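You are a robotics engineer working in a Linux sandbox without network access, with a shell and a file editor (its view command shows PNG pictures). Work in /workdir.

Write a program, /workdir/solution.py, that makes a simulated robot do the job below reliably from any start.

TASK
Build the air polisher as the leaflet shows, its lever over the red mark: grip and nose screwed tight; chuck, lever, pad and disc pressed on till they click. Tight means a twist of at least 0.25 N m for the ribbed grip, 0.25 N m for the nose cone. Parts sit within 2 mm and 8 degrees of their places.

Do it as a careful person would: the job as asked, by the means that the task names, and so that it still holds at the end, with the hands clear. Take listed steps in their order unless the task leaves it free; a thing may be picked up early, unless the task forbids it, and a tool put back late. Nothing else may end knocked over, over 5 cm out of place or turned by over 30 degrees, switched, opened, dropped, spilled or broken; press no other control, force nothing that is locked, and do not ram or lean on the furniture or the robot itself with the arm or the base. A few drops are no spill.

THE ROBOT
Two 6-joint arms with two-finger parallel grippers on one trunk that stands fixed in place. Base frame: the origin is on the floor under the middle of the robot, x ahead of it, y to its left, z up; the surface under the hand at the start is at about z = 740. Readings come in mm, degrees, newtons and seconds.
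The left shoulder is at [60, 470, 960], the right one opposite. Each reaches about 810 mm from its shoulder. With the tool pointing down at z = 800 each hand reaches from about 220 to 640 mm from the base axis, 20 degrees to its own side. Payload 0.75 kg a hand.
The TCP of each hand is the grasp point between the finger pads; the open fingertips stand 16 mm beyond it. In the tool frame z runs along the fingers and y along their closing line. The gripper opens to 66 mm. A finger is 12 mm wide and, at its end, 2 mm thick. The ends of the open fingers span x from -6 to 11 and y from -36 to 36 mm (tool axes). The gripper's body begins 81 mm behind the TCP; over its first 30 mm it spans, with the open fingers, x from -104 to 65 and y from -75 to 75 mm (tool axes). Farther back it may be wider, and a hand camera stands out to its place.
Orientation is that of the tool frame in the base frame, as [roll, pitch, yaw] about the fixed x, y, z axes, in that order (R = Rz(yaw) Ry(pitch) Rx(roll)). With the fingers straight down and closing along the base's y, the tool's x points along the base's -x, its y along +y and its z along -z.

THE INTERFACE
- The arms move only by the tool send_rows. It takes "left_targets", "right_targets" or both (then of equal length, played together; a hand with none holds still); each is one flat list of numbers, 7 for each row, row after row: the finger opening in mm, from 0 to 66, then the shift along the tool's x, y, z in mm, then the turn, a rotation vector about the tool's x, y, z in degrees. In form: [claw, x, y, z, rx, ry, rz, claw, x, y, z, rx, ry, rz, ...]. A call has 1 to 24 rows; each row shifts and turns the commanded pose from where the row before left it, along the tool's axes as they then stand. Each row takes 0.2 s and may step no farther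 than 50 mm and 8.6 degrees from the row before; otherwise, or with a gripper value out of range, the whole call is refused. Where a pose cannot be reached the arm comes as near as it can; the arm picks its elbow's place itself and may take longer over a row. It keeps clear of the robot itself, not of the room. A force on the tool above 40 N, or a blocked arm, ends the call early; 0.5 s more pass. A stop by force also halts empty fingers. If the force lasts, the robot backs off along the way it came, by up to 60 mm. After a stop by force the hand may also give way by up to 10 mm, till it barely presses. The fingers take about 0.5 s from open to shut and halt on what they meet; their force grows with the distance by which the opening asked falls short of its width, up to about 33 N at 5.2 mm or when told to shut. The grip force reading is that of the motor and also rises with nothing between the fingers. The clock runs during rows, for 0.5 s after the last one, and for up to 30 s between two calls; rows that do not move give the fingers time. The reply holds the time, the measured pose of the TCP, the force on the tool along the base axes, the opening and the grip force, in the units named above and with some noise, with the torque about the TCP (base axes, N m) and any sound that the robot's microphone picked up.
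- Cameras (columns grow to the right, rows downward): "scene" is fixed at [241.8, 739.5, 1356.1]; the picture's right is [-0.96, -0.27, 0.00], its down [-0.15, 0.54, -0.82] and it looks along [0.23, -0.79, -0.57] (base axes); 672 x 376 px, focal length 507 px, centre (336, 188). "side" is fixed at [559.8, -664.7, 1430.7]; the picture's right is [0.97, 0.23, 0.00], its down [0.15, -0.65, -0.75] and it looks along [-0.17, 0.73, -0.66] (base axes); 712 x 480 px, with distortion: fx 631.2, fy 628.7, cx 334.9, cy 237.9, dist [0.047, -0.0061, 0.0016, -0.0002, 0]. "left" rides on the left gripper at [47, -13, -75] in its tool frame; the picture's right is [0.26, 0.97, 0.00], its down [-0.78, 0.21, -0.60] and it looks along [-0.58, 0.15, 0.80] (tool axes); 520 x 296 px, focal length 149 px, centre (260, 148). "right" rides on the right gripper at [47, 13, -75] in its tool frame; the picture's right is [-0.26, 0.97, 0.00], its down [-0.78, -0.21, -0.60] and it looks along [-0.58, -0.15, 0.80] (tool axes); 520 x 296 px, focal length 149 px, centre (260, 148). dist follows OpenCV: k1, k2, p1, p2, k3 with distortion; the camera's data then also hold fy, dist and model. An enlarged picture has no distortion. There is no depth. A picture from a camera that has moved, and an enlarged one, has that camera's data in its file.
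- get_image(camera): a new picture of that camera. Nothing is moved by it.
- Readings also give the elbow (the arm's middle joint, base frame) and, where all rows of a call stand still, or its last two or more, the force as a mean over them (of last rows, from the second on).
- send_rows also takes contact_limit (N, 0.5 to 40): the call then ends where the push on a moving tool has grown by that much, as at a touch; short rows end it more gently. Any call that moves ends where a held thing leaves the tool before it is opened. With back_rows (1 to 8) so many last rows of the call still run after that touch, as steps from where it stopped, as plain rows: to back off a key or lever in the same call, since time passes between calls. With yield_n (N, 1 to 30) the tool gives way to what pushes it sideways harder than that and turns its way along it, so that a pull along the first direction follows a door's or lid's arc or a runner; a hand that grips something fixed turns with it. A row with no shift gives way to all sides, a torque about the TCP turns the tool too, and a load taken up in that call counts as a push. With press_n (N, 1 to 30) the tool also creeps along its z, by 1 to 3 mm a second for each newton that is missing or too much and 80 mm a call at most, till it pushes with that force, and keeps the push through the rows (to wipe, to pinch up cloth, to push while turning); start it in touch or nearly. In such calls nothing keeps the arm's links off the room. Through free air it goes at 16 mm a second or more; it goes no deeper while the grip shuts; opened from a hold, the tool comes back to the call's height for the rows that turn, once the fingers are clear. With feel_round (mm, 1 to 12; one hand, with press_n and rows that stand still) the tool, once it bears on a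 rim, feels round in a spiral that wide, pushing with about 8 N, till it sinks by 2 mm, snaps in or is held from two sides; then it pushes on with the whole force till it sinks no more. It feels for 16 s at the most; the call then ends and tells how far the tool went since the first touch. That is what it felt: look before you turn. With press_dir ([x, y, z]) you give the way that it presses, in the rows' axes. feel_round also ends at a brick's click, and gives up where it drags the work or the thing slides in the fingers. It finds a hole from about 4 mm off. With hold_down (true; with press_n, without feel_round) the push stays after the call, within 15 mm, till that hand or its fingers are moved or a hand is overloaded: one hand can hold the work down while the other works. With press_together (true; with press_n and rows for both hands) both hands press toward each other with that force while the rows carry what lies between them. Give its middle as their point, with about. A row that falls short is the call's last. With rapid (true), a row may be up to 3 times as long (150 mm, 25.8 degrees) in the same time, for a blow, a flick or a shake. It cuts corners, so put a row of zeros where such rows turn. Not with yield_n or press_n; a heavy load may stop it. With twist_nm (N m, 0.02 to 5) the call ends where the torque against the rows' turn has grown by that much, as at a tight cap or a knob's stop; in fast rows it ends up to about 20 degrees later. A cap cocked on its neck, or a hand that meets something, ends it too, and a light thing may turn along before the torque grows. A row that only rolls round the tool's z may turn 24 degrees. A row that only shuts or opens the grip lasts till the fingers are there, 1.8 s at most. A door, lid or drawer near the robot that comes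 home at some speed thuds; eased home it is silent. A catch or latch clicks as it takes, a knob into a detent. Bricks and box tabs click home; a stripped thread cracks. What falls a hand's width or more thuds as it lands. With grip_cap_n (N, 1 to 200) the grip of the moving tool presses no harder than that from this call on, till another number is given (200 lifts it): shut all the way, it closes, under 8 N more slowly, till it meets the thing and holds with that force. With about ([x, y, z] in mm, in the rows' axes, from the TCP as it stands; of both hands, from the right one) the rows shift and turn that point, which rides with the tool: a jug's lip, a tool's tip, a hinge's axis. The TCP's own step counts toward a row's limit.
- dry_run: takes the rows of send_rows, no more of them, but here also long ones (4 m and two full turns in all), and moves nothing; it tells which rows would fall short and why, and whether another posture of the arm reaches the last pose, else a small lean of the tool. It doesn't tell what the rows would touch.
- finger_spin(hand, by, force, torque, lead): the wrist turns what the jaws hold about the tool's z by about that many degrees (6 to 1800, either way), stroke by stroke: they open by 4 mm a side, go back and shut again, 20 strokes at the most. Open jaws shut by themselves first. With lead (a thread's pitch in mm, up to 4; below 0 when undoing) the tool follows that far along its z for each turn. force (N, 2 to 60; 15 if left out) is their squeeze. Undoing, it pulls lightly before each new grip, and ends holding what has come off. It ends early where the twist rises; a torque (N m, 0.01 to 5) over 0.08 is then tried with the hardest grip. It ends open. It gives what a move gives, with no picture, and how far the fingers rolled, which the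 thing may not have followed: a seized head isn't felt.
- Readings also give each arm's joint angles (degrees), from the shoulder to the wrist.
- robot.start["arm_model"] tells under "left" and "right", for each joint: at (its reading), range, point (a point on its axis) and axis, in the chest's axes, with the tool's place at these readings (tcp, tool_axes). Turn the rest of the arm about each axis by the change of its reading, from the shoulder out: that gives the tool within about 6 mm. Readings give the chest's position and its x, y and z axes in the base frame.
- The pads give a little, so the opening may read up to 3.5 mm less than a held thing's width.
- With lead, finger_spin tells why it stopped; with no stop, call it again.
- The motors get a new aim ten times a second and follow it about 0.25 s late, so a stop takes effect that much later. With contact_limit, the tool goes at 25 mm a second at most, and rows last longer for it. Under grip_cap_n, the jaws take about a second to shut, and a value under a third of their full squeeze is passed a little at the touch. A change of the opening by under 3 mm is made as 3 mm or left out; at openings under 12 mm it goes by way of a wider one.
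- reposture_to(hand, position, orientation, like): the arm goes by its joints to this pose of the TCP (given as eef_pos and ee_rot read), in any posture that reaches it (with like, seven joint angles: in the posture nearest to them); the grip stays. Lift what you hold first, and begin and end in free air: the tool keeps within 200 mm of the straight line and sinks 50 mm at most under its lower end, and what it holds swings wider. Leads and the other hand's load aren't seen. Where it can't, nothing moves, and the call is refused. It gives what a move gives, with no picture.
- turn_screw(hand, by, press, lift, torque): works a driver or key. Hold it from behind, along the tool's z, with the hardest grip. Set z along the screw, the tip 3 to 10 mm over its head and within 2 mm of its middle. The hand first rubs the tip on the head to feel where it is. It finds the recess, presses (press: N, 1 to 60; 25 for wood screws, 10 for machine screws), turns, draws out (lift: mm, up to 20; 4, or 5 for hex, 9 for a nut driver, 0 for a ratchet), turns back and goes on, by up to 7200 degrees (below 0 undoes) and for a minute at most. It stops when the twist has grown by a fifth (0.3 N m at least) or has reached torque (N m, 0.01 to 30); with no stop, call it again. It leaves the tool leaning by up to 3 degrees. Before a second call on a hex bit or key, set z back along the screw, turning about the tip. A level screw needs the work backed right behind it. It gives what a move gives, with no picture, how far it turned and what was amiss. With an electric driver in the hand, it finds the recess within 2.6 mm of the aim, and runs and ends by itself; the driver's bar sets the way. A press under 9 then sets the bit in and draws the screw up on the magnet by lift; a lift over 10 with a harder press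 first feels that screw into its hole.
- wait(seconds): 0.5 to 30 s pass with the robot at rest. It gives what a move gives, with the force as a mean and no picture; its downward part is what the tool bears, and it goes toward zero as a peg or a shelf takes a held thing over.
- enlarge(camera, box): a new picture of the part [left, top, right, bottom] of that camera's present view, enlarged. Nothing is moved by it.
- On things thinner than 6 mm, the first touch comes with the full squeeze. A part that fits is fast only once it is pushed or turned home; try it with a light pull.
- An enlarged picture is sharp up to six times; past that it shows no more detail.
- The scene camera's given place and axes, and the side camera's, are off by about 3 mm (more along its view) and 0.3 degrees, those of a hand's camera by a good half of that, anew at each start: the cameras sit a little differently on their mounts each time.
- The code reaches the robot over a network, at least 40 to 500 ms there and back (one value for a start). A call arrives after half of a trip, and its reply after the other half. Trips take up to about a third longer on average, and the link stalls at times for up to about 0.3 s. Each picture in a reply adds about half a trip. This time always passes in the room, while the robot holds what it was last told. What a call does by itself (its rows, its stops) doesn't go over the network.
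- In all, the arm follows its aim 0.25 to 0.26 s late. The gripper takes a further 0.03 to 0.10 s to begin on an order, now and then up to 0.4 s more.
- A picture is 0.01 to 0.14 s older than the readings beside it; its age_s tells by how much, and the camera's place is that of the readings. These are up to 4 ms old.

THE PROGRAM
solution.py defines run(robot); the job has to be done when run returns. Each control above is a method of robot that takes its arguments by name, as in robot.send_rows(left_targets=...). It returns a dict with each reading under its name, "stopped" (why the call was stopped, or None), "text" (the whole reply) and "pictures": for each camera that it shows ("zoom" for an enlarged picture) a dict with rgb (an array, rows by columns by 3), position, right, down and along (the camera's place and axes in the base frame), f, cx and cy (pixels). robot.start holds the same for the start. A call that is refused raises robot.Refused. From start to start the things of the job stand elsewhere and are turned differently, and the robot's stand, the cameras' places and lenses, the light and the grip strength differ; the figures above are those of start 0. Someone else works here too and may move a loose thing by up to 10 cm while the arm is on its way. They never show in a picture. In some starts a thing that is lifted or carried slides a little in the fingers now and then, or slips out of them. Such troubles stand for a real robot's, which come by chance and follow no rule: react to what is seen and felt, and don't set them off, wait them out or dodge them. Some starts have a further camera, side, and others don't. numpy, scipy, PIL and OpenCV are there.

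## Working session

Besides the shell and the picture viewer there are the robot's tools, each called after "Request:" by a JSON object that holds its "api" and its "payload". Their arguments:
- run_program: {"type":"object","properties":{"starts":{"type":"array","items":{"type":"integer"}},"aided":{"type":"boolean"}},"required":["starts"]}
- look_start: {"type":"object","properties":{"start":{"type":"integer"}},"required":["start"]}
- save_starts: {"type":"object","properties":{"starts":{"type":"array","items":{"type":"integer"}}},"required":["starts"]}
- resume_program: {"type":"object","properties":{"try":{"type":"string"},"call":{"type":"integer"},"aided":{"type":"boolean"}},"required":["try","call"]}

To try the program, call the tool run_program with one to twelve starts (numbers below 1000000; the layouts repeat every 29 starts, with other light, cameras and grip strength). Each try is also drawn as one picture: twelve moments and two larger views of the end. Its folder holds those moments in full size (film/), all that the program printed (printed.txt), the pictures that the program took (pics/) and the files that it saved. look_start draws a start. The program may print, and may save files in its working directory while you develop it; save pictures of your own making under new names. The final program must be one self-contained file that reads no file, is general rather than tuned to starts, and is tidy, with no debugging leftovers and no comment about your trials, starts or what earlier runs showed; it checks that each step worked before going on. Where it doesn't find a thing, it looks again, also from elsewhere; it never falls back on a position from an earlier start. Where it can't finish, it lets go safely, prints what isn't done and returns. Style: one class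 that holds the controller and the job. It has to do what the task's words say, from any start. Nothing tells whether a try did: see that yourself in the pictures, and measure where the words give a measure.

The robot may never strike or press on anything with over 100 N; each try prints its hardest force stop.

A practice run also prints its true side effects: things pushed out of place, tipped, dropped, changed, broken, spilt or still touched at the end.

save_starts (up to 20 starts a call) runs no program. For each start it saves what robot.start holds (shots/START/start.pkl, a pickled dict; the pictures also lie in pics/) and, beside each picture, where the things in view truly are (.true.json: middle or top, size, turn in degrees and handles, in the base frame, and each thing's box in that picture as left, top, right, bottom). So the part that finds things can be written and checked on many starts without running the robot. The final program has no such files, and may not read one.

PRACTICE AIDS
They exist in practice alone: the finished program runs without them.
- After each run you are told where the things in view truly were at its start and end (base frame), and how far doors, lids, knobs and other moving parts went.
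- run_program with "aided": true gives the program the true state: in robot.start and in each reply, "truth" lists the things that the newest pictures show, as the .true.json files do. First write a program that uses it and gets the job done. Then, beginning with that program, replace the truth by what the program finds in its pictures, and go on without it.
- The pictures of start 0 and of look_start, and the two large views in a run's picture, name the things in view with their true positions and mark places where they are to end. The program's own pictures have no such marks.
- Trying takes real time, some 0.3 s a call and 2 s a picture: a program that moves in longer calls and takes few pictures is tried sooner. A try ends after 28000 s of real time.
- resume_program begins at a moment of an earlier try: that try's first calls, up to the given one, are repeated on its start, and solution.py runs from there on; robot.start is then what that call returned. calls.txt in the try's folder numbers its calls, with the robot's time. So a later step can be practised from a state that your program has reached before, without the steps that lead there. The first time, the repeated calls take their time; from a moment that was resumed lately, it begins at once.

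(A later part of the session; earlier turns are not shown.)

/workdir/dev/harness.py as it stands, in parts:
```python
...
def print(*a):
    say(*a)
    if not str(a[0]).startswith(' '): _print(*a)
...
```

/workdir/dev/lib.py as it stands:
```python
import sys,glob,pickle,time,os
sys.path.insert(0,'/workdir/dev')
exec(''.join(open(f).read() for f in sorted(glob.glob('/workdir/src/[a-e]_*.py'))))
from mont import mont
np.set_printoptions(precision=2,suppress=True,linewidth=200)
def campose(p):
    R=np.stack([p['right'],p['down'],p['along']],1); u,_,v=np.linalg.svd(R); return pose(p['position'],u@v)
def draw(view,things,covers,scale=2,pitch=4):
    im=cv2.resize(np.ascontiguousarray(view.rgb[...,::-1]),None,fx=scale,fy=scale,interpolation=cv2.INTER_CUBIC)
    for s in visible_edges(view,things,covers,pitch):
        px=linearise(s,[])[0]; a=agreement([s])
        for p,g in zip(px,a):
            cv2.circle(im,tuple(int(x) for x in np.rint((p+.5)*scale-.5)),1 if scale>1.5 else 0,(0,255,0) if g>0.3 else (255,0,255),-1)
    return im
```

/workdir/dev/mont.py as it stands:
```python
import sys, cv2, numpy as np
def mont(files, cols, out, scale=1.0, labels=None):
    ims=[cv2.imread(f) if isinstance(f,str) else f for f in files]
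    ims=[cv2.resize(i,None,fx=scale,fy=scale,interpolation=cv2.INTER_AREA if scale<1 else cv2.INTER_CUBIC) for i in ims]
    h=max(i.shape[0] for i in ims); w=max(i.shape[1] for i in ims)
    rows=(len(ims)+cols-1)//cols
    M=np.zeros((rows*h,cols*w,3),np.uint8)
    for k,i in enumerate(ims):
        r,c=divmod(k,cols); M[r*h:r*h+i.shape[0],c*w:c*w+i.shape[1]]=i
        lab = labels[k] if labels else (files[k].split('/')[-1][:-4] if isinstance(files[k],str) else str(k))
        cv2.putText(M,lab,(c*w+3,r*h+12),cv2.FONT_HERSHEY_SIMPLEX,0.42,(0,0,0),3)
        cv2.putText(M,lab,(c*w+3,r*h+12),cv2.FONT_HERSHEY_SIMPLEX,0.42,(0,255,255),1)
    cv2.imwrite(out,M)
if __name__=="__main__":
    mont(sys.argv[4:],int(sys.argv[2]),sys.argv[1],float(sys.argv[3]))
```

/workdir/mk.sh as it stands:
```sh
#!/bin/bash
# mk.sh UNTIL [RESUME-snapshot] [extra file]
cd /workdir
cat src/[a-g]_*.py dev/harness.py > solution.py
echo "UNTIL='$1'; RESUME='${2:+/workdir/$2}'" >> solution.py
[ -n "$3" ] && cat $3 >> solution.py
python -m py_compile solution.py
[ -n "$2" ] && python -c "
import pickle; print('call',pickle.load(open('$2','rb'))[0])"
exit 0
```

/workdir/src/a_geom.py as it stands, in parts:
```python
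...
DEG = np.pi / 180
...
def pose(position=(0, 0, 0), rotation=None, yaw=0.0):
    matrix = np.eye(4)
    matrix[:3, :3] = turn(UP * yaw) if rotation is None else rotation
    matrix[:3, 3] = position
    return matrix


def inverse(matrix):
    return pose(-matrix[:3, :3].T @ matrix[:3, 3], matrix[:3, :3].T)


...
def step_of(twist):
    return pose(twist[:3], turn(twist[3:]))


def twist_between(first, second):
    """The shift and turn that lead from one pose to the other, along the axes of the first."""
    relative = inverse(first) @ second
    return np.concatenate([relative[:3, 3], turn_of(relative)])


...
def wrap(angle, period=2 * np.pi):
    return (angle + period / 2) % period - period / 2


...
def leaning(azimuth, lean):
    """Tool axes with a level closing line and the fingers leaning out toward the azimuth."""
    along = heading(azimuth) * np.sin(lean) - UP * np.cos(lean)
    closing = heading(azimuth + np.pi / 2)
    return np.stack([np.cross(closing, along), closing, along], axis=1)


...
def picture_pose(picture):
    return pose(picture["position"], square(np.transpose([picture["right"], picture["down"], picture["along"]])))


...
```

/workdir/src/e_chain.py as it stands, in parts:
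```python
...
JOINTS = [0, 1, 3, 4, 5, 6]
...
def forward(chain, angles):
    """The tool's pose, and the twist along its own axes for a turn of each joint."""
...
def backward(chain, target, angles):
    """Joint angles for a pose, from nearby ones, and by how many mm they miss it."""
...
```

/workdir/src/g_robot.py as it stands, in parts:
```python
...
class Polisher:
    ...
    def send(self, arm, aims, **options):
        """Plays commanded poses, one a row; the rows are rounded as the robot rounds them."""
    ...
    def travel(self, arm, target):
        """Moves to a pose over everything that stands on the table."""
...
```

```bash
cd /workdir/dev; cat > plot.py <<'E'
import numpy as np,cv2
def panel(series,title,W=620,H=420,grid=None):
    im=np.full((H,W,3),255,np.uint8); P=np.vstack([np.c_[x,y] for x,y in series]); lo,hi=P.min(0),P.max(0); lo,hi=lo-.04*(hi-lo)-1e-9,hi+.04*(hi-lo)+1e-9
    px=lambda x,y:(int(45+(x-lo[0])/(hi[0]-lo[0])*(W-55)),int(H-25-(y-lo[1])/(hi[1]-lo[1])*(H-45)))
    for a in (0,1):
        st=10**np.floor(np.log10((hi[a]-lo[a])/4)); st*=1 if (hi[a]-lo[a])/st<12 else 2 if (hi[a]-lo[a])/st<24 else 5
        for v in np.arange(np.ceil(lo[a]/st)*st,hi[a],st):
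            p,q=(px(v,lo[1]),px(v,hi[1])) if a==0 else (px(lo[0],v),px(hi[0],v)); cv2.line(im,p,q,(225,225,225))
            cv2.putText(im,'%.4g'%round(v,6),(p[0]-15,H-8) if a==0 else (1,p[1]+4),0,.35,(0,0,0))
    for (x,y),c in zip(series,[(200,0,0),(0,0,220),(0,150,0),(0,150,220),(180,0,180),(120,120,0)]*5):
        pts=[px(a,b) for a,b in zip(x,y)]; cv2.polylines(im,[np.array(pts)],False,c)
        for p in pts: cv2.circle(im,p,2,c,-1)
    cv2.putText(im,title,(50,14),0,.5,(0,0,0)); return im
def save(panels,cols,path='/workdir/dev/m1.png'):
    while len(panels)%cols: panels.append(np.full_like(panels[0],255))
    cv2.imwrite(path,np.vstack([np.hstack(panels[i:i+cols]) for i in range(0,len(panels),cols)]))
E
cat > c3.py <<'E'
from lib import *
from plot import *
from scipy.optimize import least_squares
ch,log=pickle.load(open(glob.glob('../runs/%s*/log.pkl'%sys.argv[1])[0],'rb'))
def est(r):
    j=np.array(r['left_joint angles'])[JOINTS]*DEG
    def res(q):
        T=forward(ch,q)[0]; e=Rotation.from_matrix(T[:3,:3]).as_euler('xyz',degrees=True)
        return np.r_[T[:3,3]-r['left_eef_pos'],wrap(e-r['left_ee_rot'],360),(q-j)/DEG]
    return least_squares(res,j).x
Q=np.array([est(r) for _,_,r in log])/DEG; C=np.array([c for _,c,_ in log])/DEG; J=np.array([j for j,_,_ in log])
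print((Q-np.array([np.array(r['left_joint angles'])[JOINTS] for _,_,r in log])).mean(0))
save([panel([(C[J==j,j],Q[J==j,j])],'joint %d'%j) for j in range(6)],3)
pickle.dump((J,C,Q),open('q17.pkl','wb'))
E
python c3.py 017
```

```text
[-0.02 -0.02  0.02  0.    0.01  0.01]
```

View /workdir/dev/m1.png

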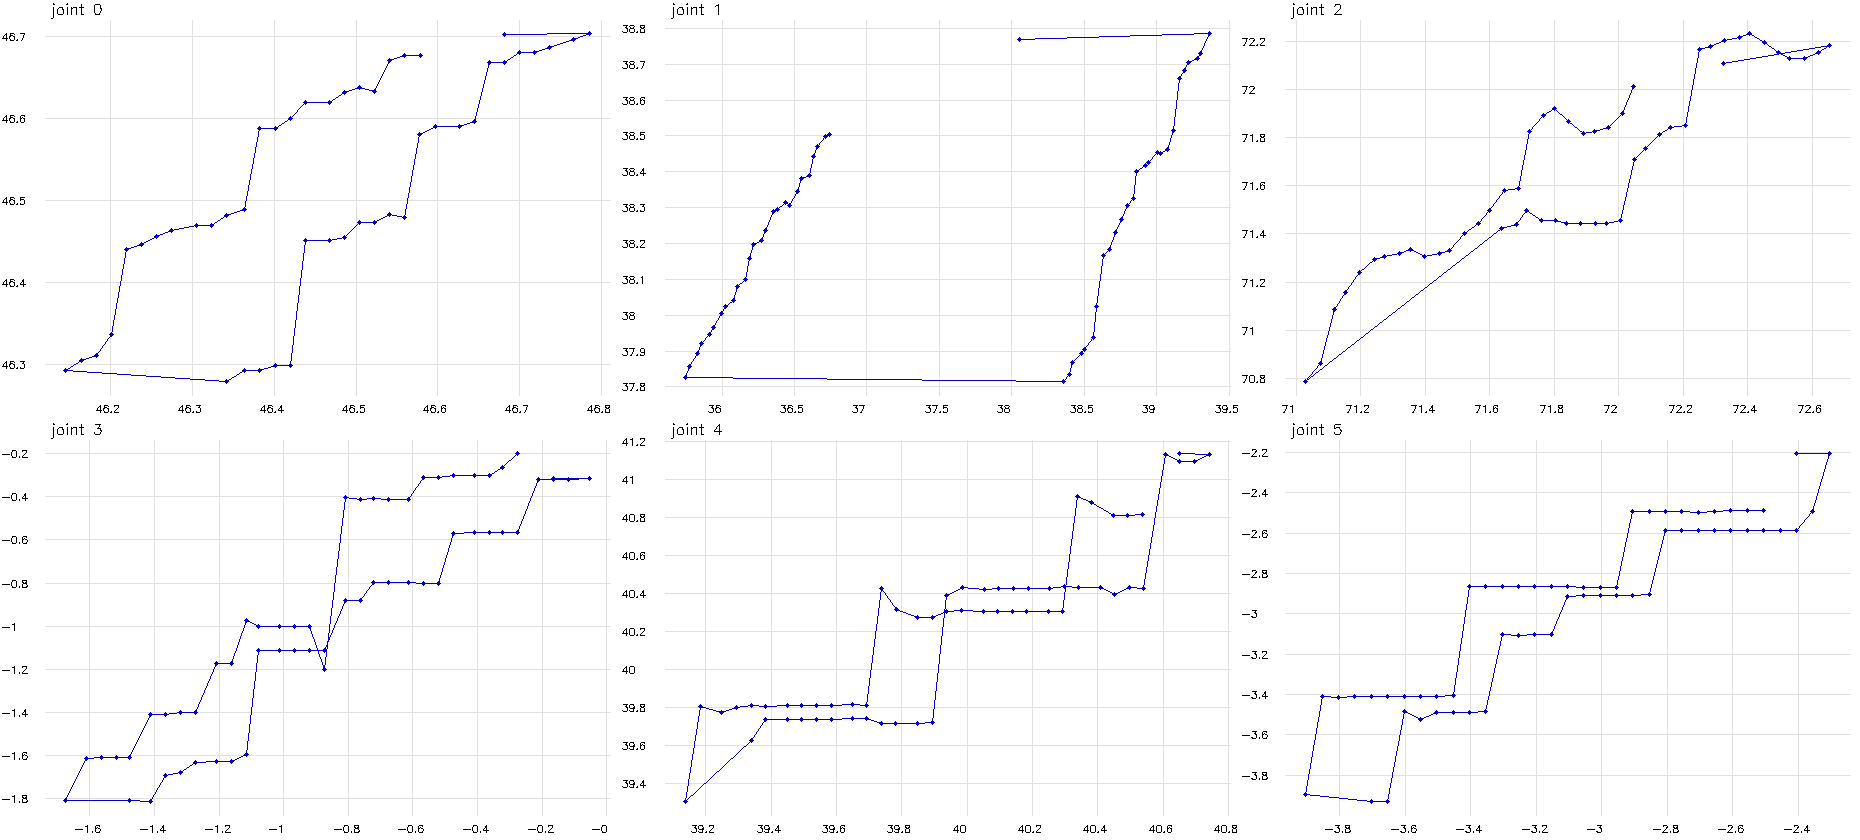

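```bash
cd /workdir/dev; cat > c4.py <<'E'
from plot import *
import pickle
J,C,Q=pickle.load(open('q17.pkl','rb')); t=np.arange(len(J))
save([panel([(t,C[:,j]),(t,Q[:,j])] if j!=1 else [(t[:275],C[:275,j]+.6),(t[:275],Q[:275,j])],'joint %d cmd blue, read red'%j,W=930,H=330) for j in range(6)],2)
E
python c4.py
```

```text
(no output)
```

View /workdir/dev/m1.png

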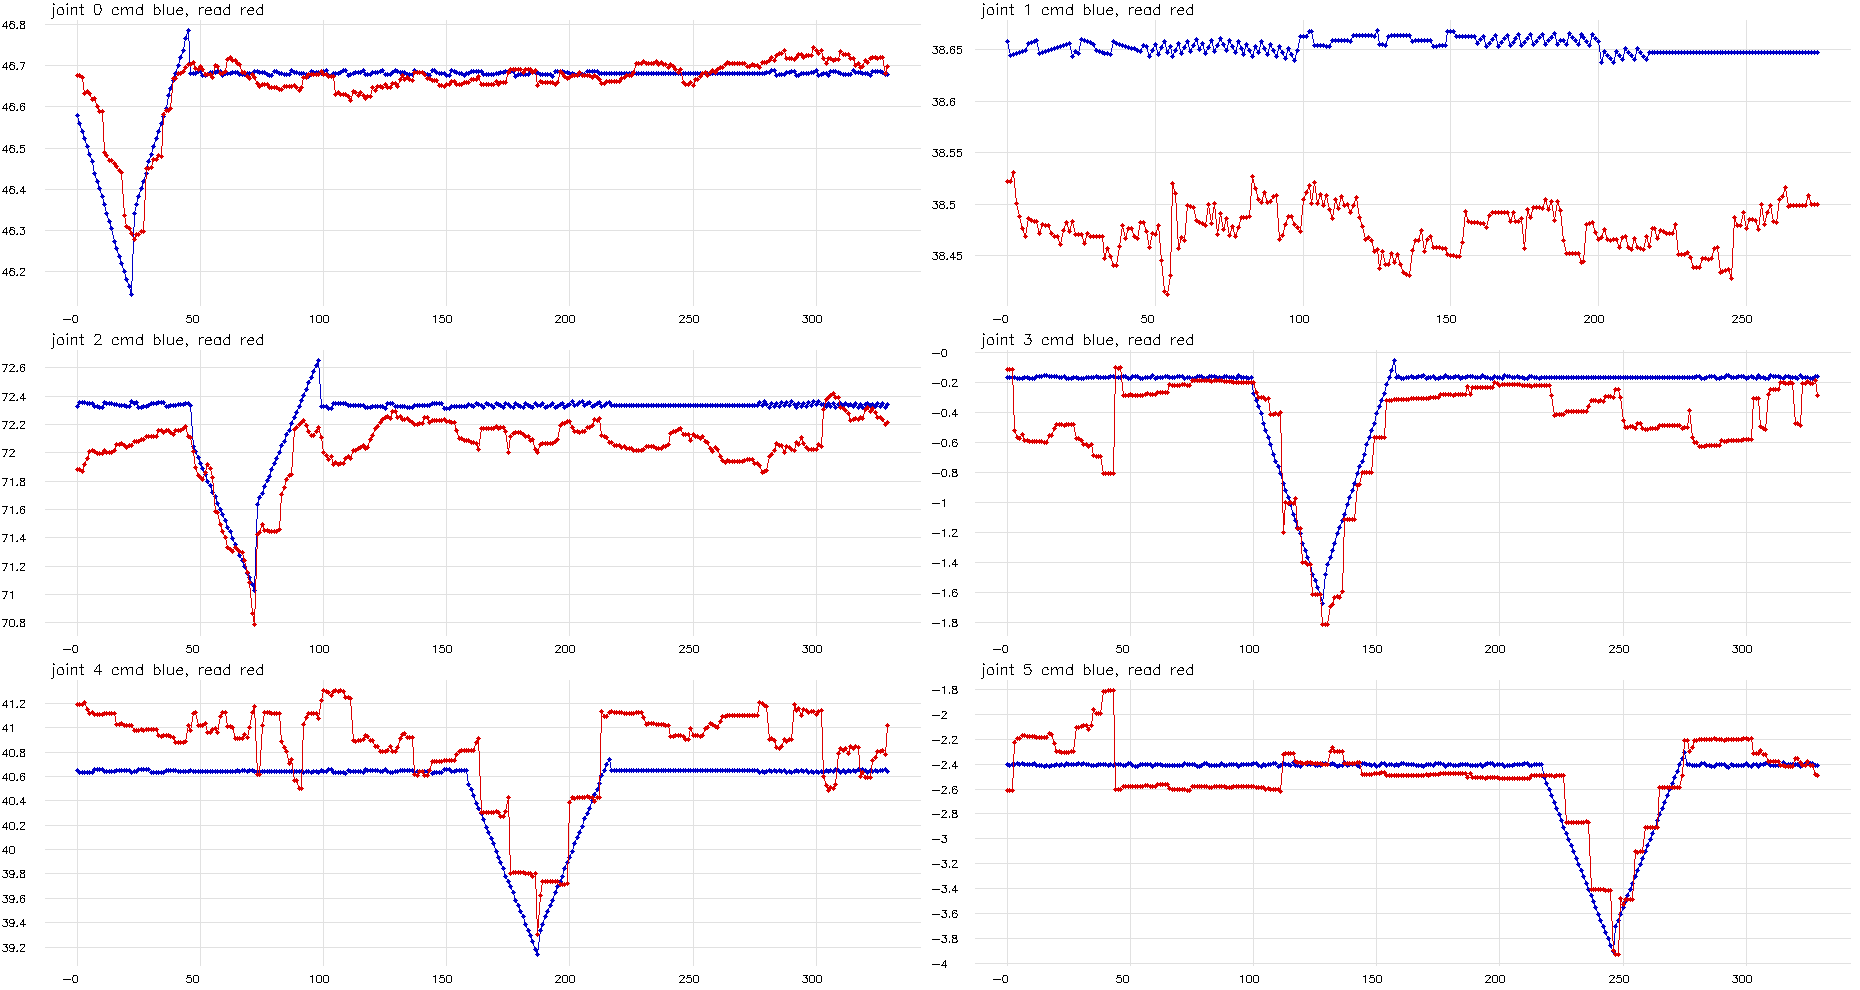

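```bash
cd /workdir; cat > dev/e8.py <<'E'
def AFTER(job):
    arm=job.arms['left']; R=job.robot; log=[]
    T=pose((480,20,880),leaning(-47*DEG,30*DEG))
    job.travel(arm,T); R.wait(seconds=10)
    def go(tag,d):
        job.send(arm,[arm.aim@step_of(np.r_[d[:3],np.array(d[3:])*DEG])])
        p=R.enlarge(camera='left',box=[200,100,300,160])['pictures']['zoom']
        log.append((tag,arm.aim,picture_pose(p)@inverse(arm.mount),{k:v for k,v in job.reply.items() if k!='pictures'}))
    for k in range(24): go(0,[0,0,0,0,0,.1])
    for k in range(24): go(0,[0,0,0,0,0,-.1])
    for k in range(20): go(1,[0,0,0,0,.1,0])
    for k in range(20): go(1,[0,0,0,0,-.1,0])
    for k in range(20): go(2,[0,.3,0,0,0,0])
    for k in range(20): go(2,[0,-.3,0,0,0,0])
    pickle.dump((arm.chain,log),open('log.pkl','wb'))
E
./mk.sh survey runs/014_start0/snap_survey.pkl dev/e8.py
```

```text
call 11
```

Request:
{"api": "resume_program", "payload": {"try": "014_start0", "call": 11}}

```text
start 0: the program ran to its end; ended at 146 s after 258 calls; force stops 0; side effects: none; picture: runs/018_start0/film.png
truly, at the start (base frame, mm): tail head middle [341.0, -118.0, 771.0], turned -94.0 degrees; exhaust ring middle [328.0, -257.0, 760.0], turned -94.0 degrees; locating pin middle [533.0, 113.0, 779.0], turned -92.0 degrees; ball bearing middle [381.0, 175.0, 762.0], turned -92.0 degrees; end plate middle [385.0, 249.0, 760.0], turned -92.0 degrees; ball bearing middle [434.0, 174.0, 762.0], turned -92.0 degrees; end plate middle [459.0, 247.0, 760.0], turned -92.0 degrees; motor cylinder middle [535.0, 245.0, 776.0], turned -92.0 degrees; rotor middle [530.0, 171.0, 796.0], turned -92.0 degrees; vane middle [379.0, 117.0, 765.0], turned -92.0 degrees; vane middle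 [415.0, 116.0, 765.0], turned -92.0 degrees; vane middle [451.0, 115.0, 765.0], turned -92.0 degrees; vane middle [487.0, 114.0, 765.0], turned -92.0 degrees; shaft spacer middle [480.0, 172.0, 764.0], turned -92.0 degrees; ribbed grip middle [480.0, -263.0, 794.0], turned -94.0 degrees; nose cone middle [422.0, -163.0, 771.0], turned -94.0 degrees
truly, at the end (base frame, mm): tail head middle [341.0, -118.0, 771.0], turned -94.0 degrees; exhaust ring middle [328.0, -257.0, 760.0], turned -94.0 degrees; locating pin middle [533.0, 113.0, 779.0], turned -92.0 degrees; ball bearing middle [381.0, 175.0, 762.0], turned -92.0 degrees; end plate middle [385.0, 249.0, 760.0], turned -92.0 degrees; ball bearing middle [434.0, 174.0, 762.0], turned -92.0 degrees; end plate middle [459.0, 247.0, 760.0], turned -92.0 degrees; motor cylinder middle [535.0, 245.0, 776.0], turned -92.0 degrees; rotor middle [530.0, 171.0, 796.0], turned -92.0 degrees; vane middle [379.0, 117.0, 765.0], turned -92.0 degrees; vane middle [415.0, 116.0, 765.0], turned -92.0 degrees; vane middle [451.0, 115.0, 765.0], turned -92.0 degrees; vane middle [487.0, 114.0, 765.0], turned -92.0 degrees; shaft spacer middle [480.0, 172.0, 764.0], turned -92.0 degrees; ribbed grip middle [480.0, -263.0, 794.0], turned -94.0 degrees; nose cone middle [422.0, -163.0, 771.0], turned -94.0 degrees
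done ['survey'] calls 269 real 104
```

```bash
cd /workdir/dev; cat > c5.py <<'E'
from lib import *
from plot import *
ch,log=pickle.load(open(glob.glob('../runs/%s*/log.pkl'%sys.argv[1])[0],'rb')); q=np.array(log[0][3]['left_joint angles'])[JOINTS]*DEG
Q=np.array([backward(ch,T,q)[0] for _,_,T,_ in log])/DEG; C=np.array([backward(ch,T,q)[0] for _,T,_,_ in log])/DEG; t=np.arange(len(Q))
T0=log[0][1]; A=np.array([twist_between(T0,a) for _,a,_,_ in log]); B=np.array([twist_between(T0,a) for _,_,a,_ in log])
save([panel([(t,C[:,j]+.6*(j==1)),(t,Q[:,j])],'joint %d cmd blue, read red'%j,W=620,H=330) for j in range(6)]+[panel([(t,A[:,j]/DEG),(t,B[:,j]/DEG)],'rot %d'%j,H=330) for j in (3,4,5)],3)
E
python c5.py 018
```

```text
(no output)
```

View /workdir/dev/m1.png

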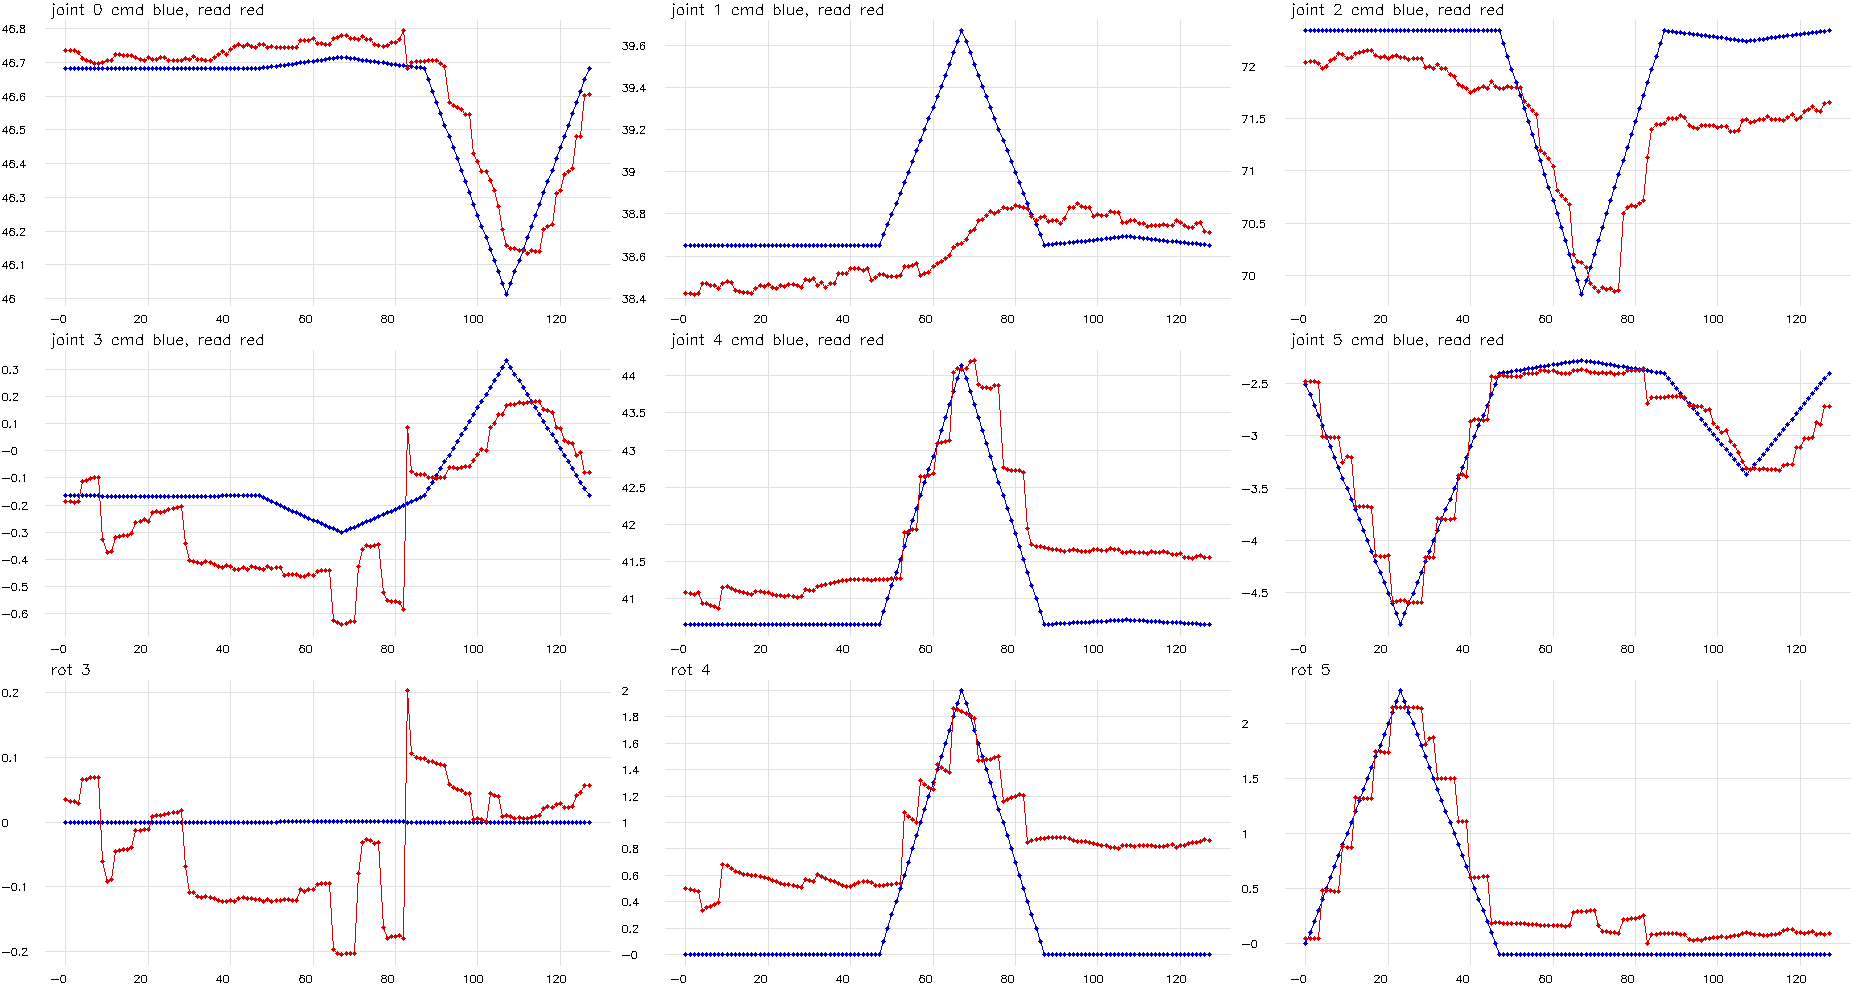

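```bash
cd /workdir/dev; cat > c6.py <<'E'
from lib import *
ch,log=pickle.load(open(glob.glob('../runs/018*/log.pkl')[0],'rb')); q=np.array(log[0][3]['left_joint angles'])[JOINTS]*DEG
f=lambda v,p=2:' '.join('%7.*f'%(p,x) for x in v)
last=None
for i,(tag,A,T,r) in enumerate(log[:90]):
    Q=backward(ch,T,q)[0]/DEG
    if last is None or abs(Q-last)[3:].max()>.09:
        R=A[:3,:3]
        print('%3d'%i,f(Rotation.from_matrix(R).as_euler('xyz',degrees=True)),'| z',f(R[:,2],4),'y',f(R[:,1],4),'| dq',f((Q-(Q if last is None else last))[3:]))
    last=Q
E
python c6.py
```

```text
  0  178.46   28.98  130.36 | z  0.3342 -0.3516 -0.8745 y  0.7533  0.6573  0.0235 | dq    0.00    0.00    0.00
  4  178.24   28.97  129.90 | z  0.3342 -0.3516 -0.8745 y  0.7572  0.6526  0.0269 | dq    0.08   -0.14   -0.52
  9  177.96   28.95  129.33 | z  0.3342 -0.3516 -0.8745 y  0.7621  0.6468  0.0311 | dq   -0.23    0.27   -0.23
 12  177.79   28.94  128.99 | z  0.3342 -0.3516 -0.8745 y  0.7650  0.6432  0.0337 | dq    0.05   -0.03   -0.47
 17  177.52   28.92  128.42 | z  0.3342 -0.3516 -0.8745 y  0.7697  0.6372  0.0379 | dq    0.04    0.03   -0.46
 21  177.30   28.90  127.96 | z  0.3342 -0.3516 -0.8745 y  0.7735  0.6324  0.0413 | dq    0.03   -0.02   -0.44
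 29  177.52   28.92  128.42 | z  0.3342 -0.3516 -0.8745 y  0.7697  0.6372  0.0379 | dq   -0.14    0.10    0.44
 32  177.68   28.93  128.76 | z  0.3342 -0.3516 -0.8745 y  0.7669  0.6408  0.0354 | dq   -0.00    0.05    0.37
 37  177.96   28.95  129.33 | z  0.3342 -0.3516 -0.8745 y  0.7621  0.6468  0.0311 | dq   -0.01    0.02    0.40
 40  178.13   28.96  129.68 | z  0.3342 -0.3516 -0.8745 y  0.7591  0.6503  0.0286 | dq   -0.00    0.01    0.53
 45  178.40   28.98  130.25 | z  0.3342 -0.3516 -0.8745 y  0.7542  0.6561  0.0244 | dq    0.01   -0.02    0.41
 53  178.52   28.38  130.49 | z  0.3282 -0.3446 -0.8795 y  0.7523  0.6585  0.0227 | dq   -0.03    0.62    0.02
 57  178.53   27.98  130.51 | z  0.3242 -0.3399 -0.8828 y  0.7523  0.6585  0.0227 | dq   -0.01    0.71    0.03
 61  178.53   27.58  130.52 | z  0.3202 -0.3353 -0.8861 y  0.7523  0.6585  0.0227 | dq    0.01    0.41   -0.02
 65  178.54   27.18  130.53 | z  0.3162 -0.3305 -0.8893 y  0.7523  0.6585  0.0227 | dq   -0.18    0.92    0.03
 69  178.54   27.18  130.53 | z  0.3162 -0.3305 -0.8893 y  0.7523  0.6585  0.0227 | dq    0.01    0.09   -0.02
 71  178.54   27.38  130.52 | z  0.3182 -0.3329 -0.8877 y  0.7523  0.6585  0.0227 | dq    0.20   -0.32   -0.01
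 77  178.53   27.98  130.51 | z  0.3242 -0.3399 -0.8828 y  0.7523  0.6585  0.0227 | dq   -0.18   -1.11    0.00
 83  178.52   28.58  130.49 | z  0.3302 -0.3470 -0.8778 y  0.7523  0.6585  0.0227 | dq    0.67   -0.75   -0.34
 84  178.52   28.68  130.48 | z  0.3312 -0.3481 -0.8770 y  0.7523  0.6585  0.0227 | dq   -0.16   -0.22    0.05
```

```bash
cd /workdir/dev; cat > c6.py <<'E'
from lib import *
ch,log=pickle.load(open(glob.glob('../runs/018*/log.pkl')[0],'rb')); q=np.array(log[0][3]['left_joint angles'])[JOINTS]*DEG
f=lambda v,p=2:' '.join('%7.*f'%(p,x) for x in v)
last=None
for i,(tag,A,T,r) in enumerate(log):
    Q=backward(ch,T,q)[0]/DEG; C=backward(ch,A,q)[0]/DEG
    if i>=87: print('%3d'%i,f(A[:3,3]),'| lag',f((C-Q)[[0,3,5]]),'| dq',f((Q-last)[[0,2,3,4,5]]),'|',r['left_wrist_force'])
    last=Q
E
python c6.py
```

```text
 87  478.71   26.48  880.31 | lag   -0.02   -0.08    0.23 | dq    0.00    0.00    0.00   -0.01   -0.00 | [2.0, -1.9, 1.0]
 88  478.94   26.68  880.32 | lag   -0.06   -0.04    0.17 | dq    0.00    0.05   -0.01   -0.02    0.01 | [1.8, -1.2, 0.5]
 89  479.17   26.87  880.32 | lag   -0.09   -0.02    0.13 | dq    0.00    0.01   -0.00   -0.01    0.00 | [0.9, -1.9, 0.6]
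 90  479.39   27.07  880.33 | lag   -0.12    0.01    0.07 | dq    0.00    0.00   -0.01   -0.00    0.01 | [0.4, -1.2, 1.3]
 91  479.62   27.27  880.34 | lag   -0.15    0.03    0.03 | dq   -0.01    0.03    0.00   -0.01   -0.01 | [0.3, -0.8, 0.3]
 92  479.84   27.47  880.34 | lag   -0.17    0.06   -0.02 | dq   -0.01   -0.02    0.00   -0.01   -0.00 | [1.4, -1.6, 0.1]
 93  480.07   27.66  880.35 | lag   -0.10    0.05    0.01 | dq   -0.11   -0.08    0.03    0.02   -0.08 | [-1.3, 0.7, -0.6]
 94  480.29   27.86  880.36 | lag   -0.13    0.07   -0.04 | dq   -0.01   -0.02   -0.00    0.01   -0.00 | [-0.6, 0.1, 0.4]
 95  480.52   28.06  880.36 | lag   -0.15    0.10   -0.07 | dq   -0.01   -0.02   -0.00   -0.01   -0.02 | [-0.7, -1.5, -0.8]
 96  480.74   28.26  880.37 | lag   -0.18    0.12   -0.12 | dq   -0.01    0.03    0.00   -0.02   -0.00 | [-0.1, -0.5, 0.5]
 97  480.97   28.45  880.38 | lag   -0.20    0.14   -0.13 | dq   -0.01    0.00    0.00   -0.00   -0.03 | [-1.0, -0.3, -0.5]
 98  481.20   28.65  880.38 | lag   -0.23    0.17   -0.19 | dq   -0.00    0.00   -0.00   -0.00    0.01 | [-0.4, 0.1, -0.3]
 99  481.42   28.85  880.39 | lag   -0.15    0.17   -0.10 | dq   -0.12   -0.00    0.02    0.03   -0.13 | [-1.2, 0.3, 0.5]
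100  481.65   29.05  880.40 | lag   -0.16    0.17   -0.11 | dq   -0.02   -0.02    0.02   -0.00   -0.04 | [0.1, -1.0, -0.1]
101  481.87   29.24  880.40 | lag   -0.16    0.18   -0.12 | dq   -0.03    0.01    0.02   -0.01   -0.05 | [-0.1, -0.3, -0.6]
102  482.10   29.44  880.41 | lag   -0.20    0.21   -0.18 | dq    0.00    0.00   -0.01   -0.00    0.01 | [-0.5, 0.4, -0.4]
103  482.32   29.64  880.42 | lag   -0.20    0.15   -0.13 | dq   -0.03   -0.05    0.09    0.03   -0.10 | [-0.4, 0.5, -1.3]
104  482.55   29.84  880.42 | lag   -0.21    0.16   -0.13 | dq   -0.03    0.01    0.02   -0.01   -0.04 | [-0.4, 0.1, 0.1]
105  482.78   30.03  880.43 | lag   -0.19    0.15   -0.11 | dq   -0.05    0.01    0.03   -0.00   -0.07 | [-0.6, -0.5, 0.2]
106  483.00   30.23  880.44 | lag   -0.16    0.17   -0.08 | dq   -0.07    0.10    0.00   -0.03   -0.08 | [0.1, -0.1, 0.3]
107  483.23   30.43  880.45 | lag   -0.15    0.16   -0.05 | dq   -0.05    0.00    0.03   -0.00   -0.07 | [-0.5, 0.6, 1.0]
108  483.00   30.23  880.44 | lag   -0.10    0.14   -0.00 | dq   -0.01   -0.02    0.00    0.01   -0.00 | [0.4, -0.2, 0.3]
109  482.78   30.03  880.43 | lag   -0.07    0.11    0.04 | dq   -0.00    0.00   -0.00   -0.01    0.01 | [-0.9, -0.3, 0.1]
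110  482.55   29.84  880.42 | lag   -0.03    0.08    0.09 | dq   -0.01    0.02    0.01   -0.01   -0.01 | [0.4, -1.4, 0.5]
111  482.32   29.64  880.42 | lag    0.01    0.06    0.13 | dq   -0.00   -0.00   -0.00    0.00    0.01 | [0.9, -1.4, 0.3]
112  482.10   29.44  880.41 | lag    0.05    0.03    0.19 | dq   -0.01    0.02    0.01   -0.01   -0.01 | [-0.5, 0.2, -1.3]
113  481.87   29.24  880.40 | lag    0.07    0.01    0.24 | dq    0.01   -0.03   -0.00    0.02    0.00 | [-0.4, -0.7, 0.7]
114  481.65   29.05  880.40 | lag    0.11   -0.02    0.29 | dq   -0.00    0.00    0.00   -0.01   -0.01 | [-0.5, -0.2, 0.2]
115  481.42   28.85  880.39 | lag    0.14   -0.05    0.35 | dq    0.00    0.00    0.00   -0.00   -0.00 | [0.7, 0.1, 0.6]
116  481.20   28.65  880.38 | lag    0.11   -0.04    0.35 | dq    0.06   -0.01   -0.03    0.00    0.05 | [2.3, -1.7, 0.5]
117  480.97   28.45  880.38 | lag    0.13   -0.07    0.39 | dq    0.01    0.02   -0.00   -0.01    0.00 | [1.6, -1.4, 0.4]
118  480.74   28.26  880.37 | lag    0.16   -0.08    0.43 | dq    0.01    0.03   -0.01   -0.02    0.01 | [0.9, -1.4, 0.8]
119  480.52   28.06  880.36 | lag    0.10   -0.05    0.32 | dq    0.09   -0.04   -0.06   -0.00    0.15 | [1.5, -0.8, 0.0]
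120  480.29   27.86  880.36 | lag    0.13   -0.07    0.37 | dq    0.01    0.02   -0.00    0.00    0.01 | [1.5, -1.7, 0.0]
121  480.07   27.66  880.35 | lag    0.11   -0.05    0.33 | dq    0.05    0.06   -0.04   -0.05    0.08 | [0.9, -1.4, 1.2]
122  479.84   27.47  880.34 | lag    0.14   -0.07    0.38 | dq    0.01    0.02   -0.01    0.00    0.00 | [1.9, -2.2, 1.2]
123  479.62   27.27  880.34 | lag    0.16   -0.09    0.42 | dq    0.01    0.03   -0.00   -0.02    0.01 | [1.3, -1.7, 0.9]
124  479.39   27.07  880.33 | lag    0.10   -0.07    0.32 | dq    0.10   -0.04   -0.04    0.02    0.14 | [1.0, -1.1, 1.2]
125  479.17   26.87  880.32 | lag    0.14   -0.11    0.39 | dq   -0.00   -0.01    0.01    0.01   -0.01 | [2.5, -0.8, -1.0]
126  478.94   26.68  880.32 | lag    0.05   -0.06    0.27 | dq    0.12    0.08   -0.07   -0.02    0.17 | [-1.1, 1.6, -0.2]
127  478.71   26.48  880.31 | lag    0.08   -0.08    0.32 | dq    0.00    0.00   -0.00   -0.01   -0.00 | [1.5, -1.4, 0.3]
```

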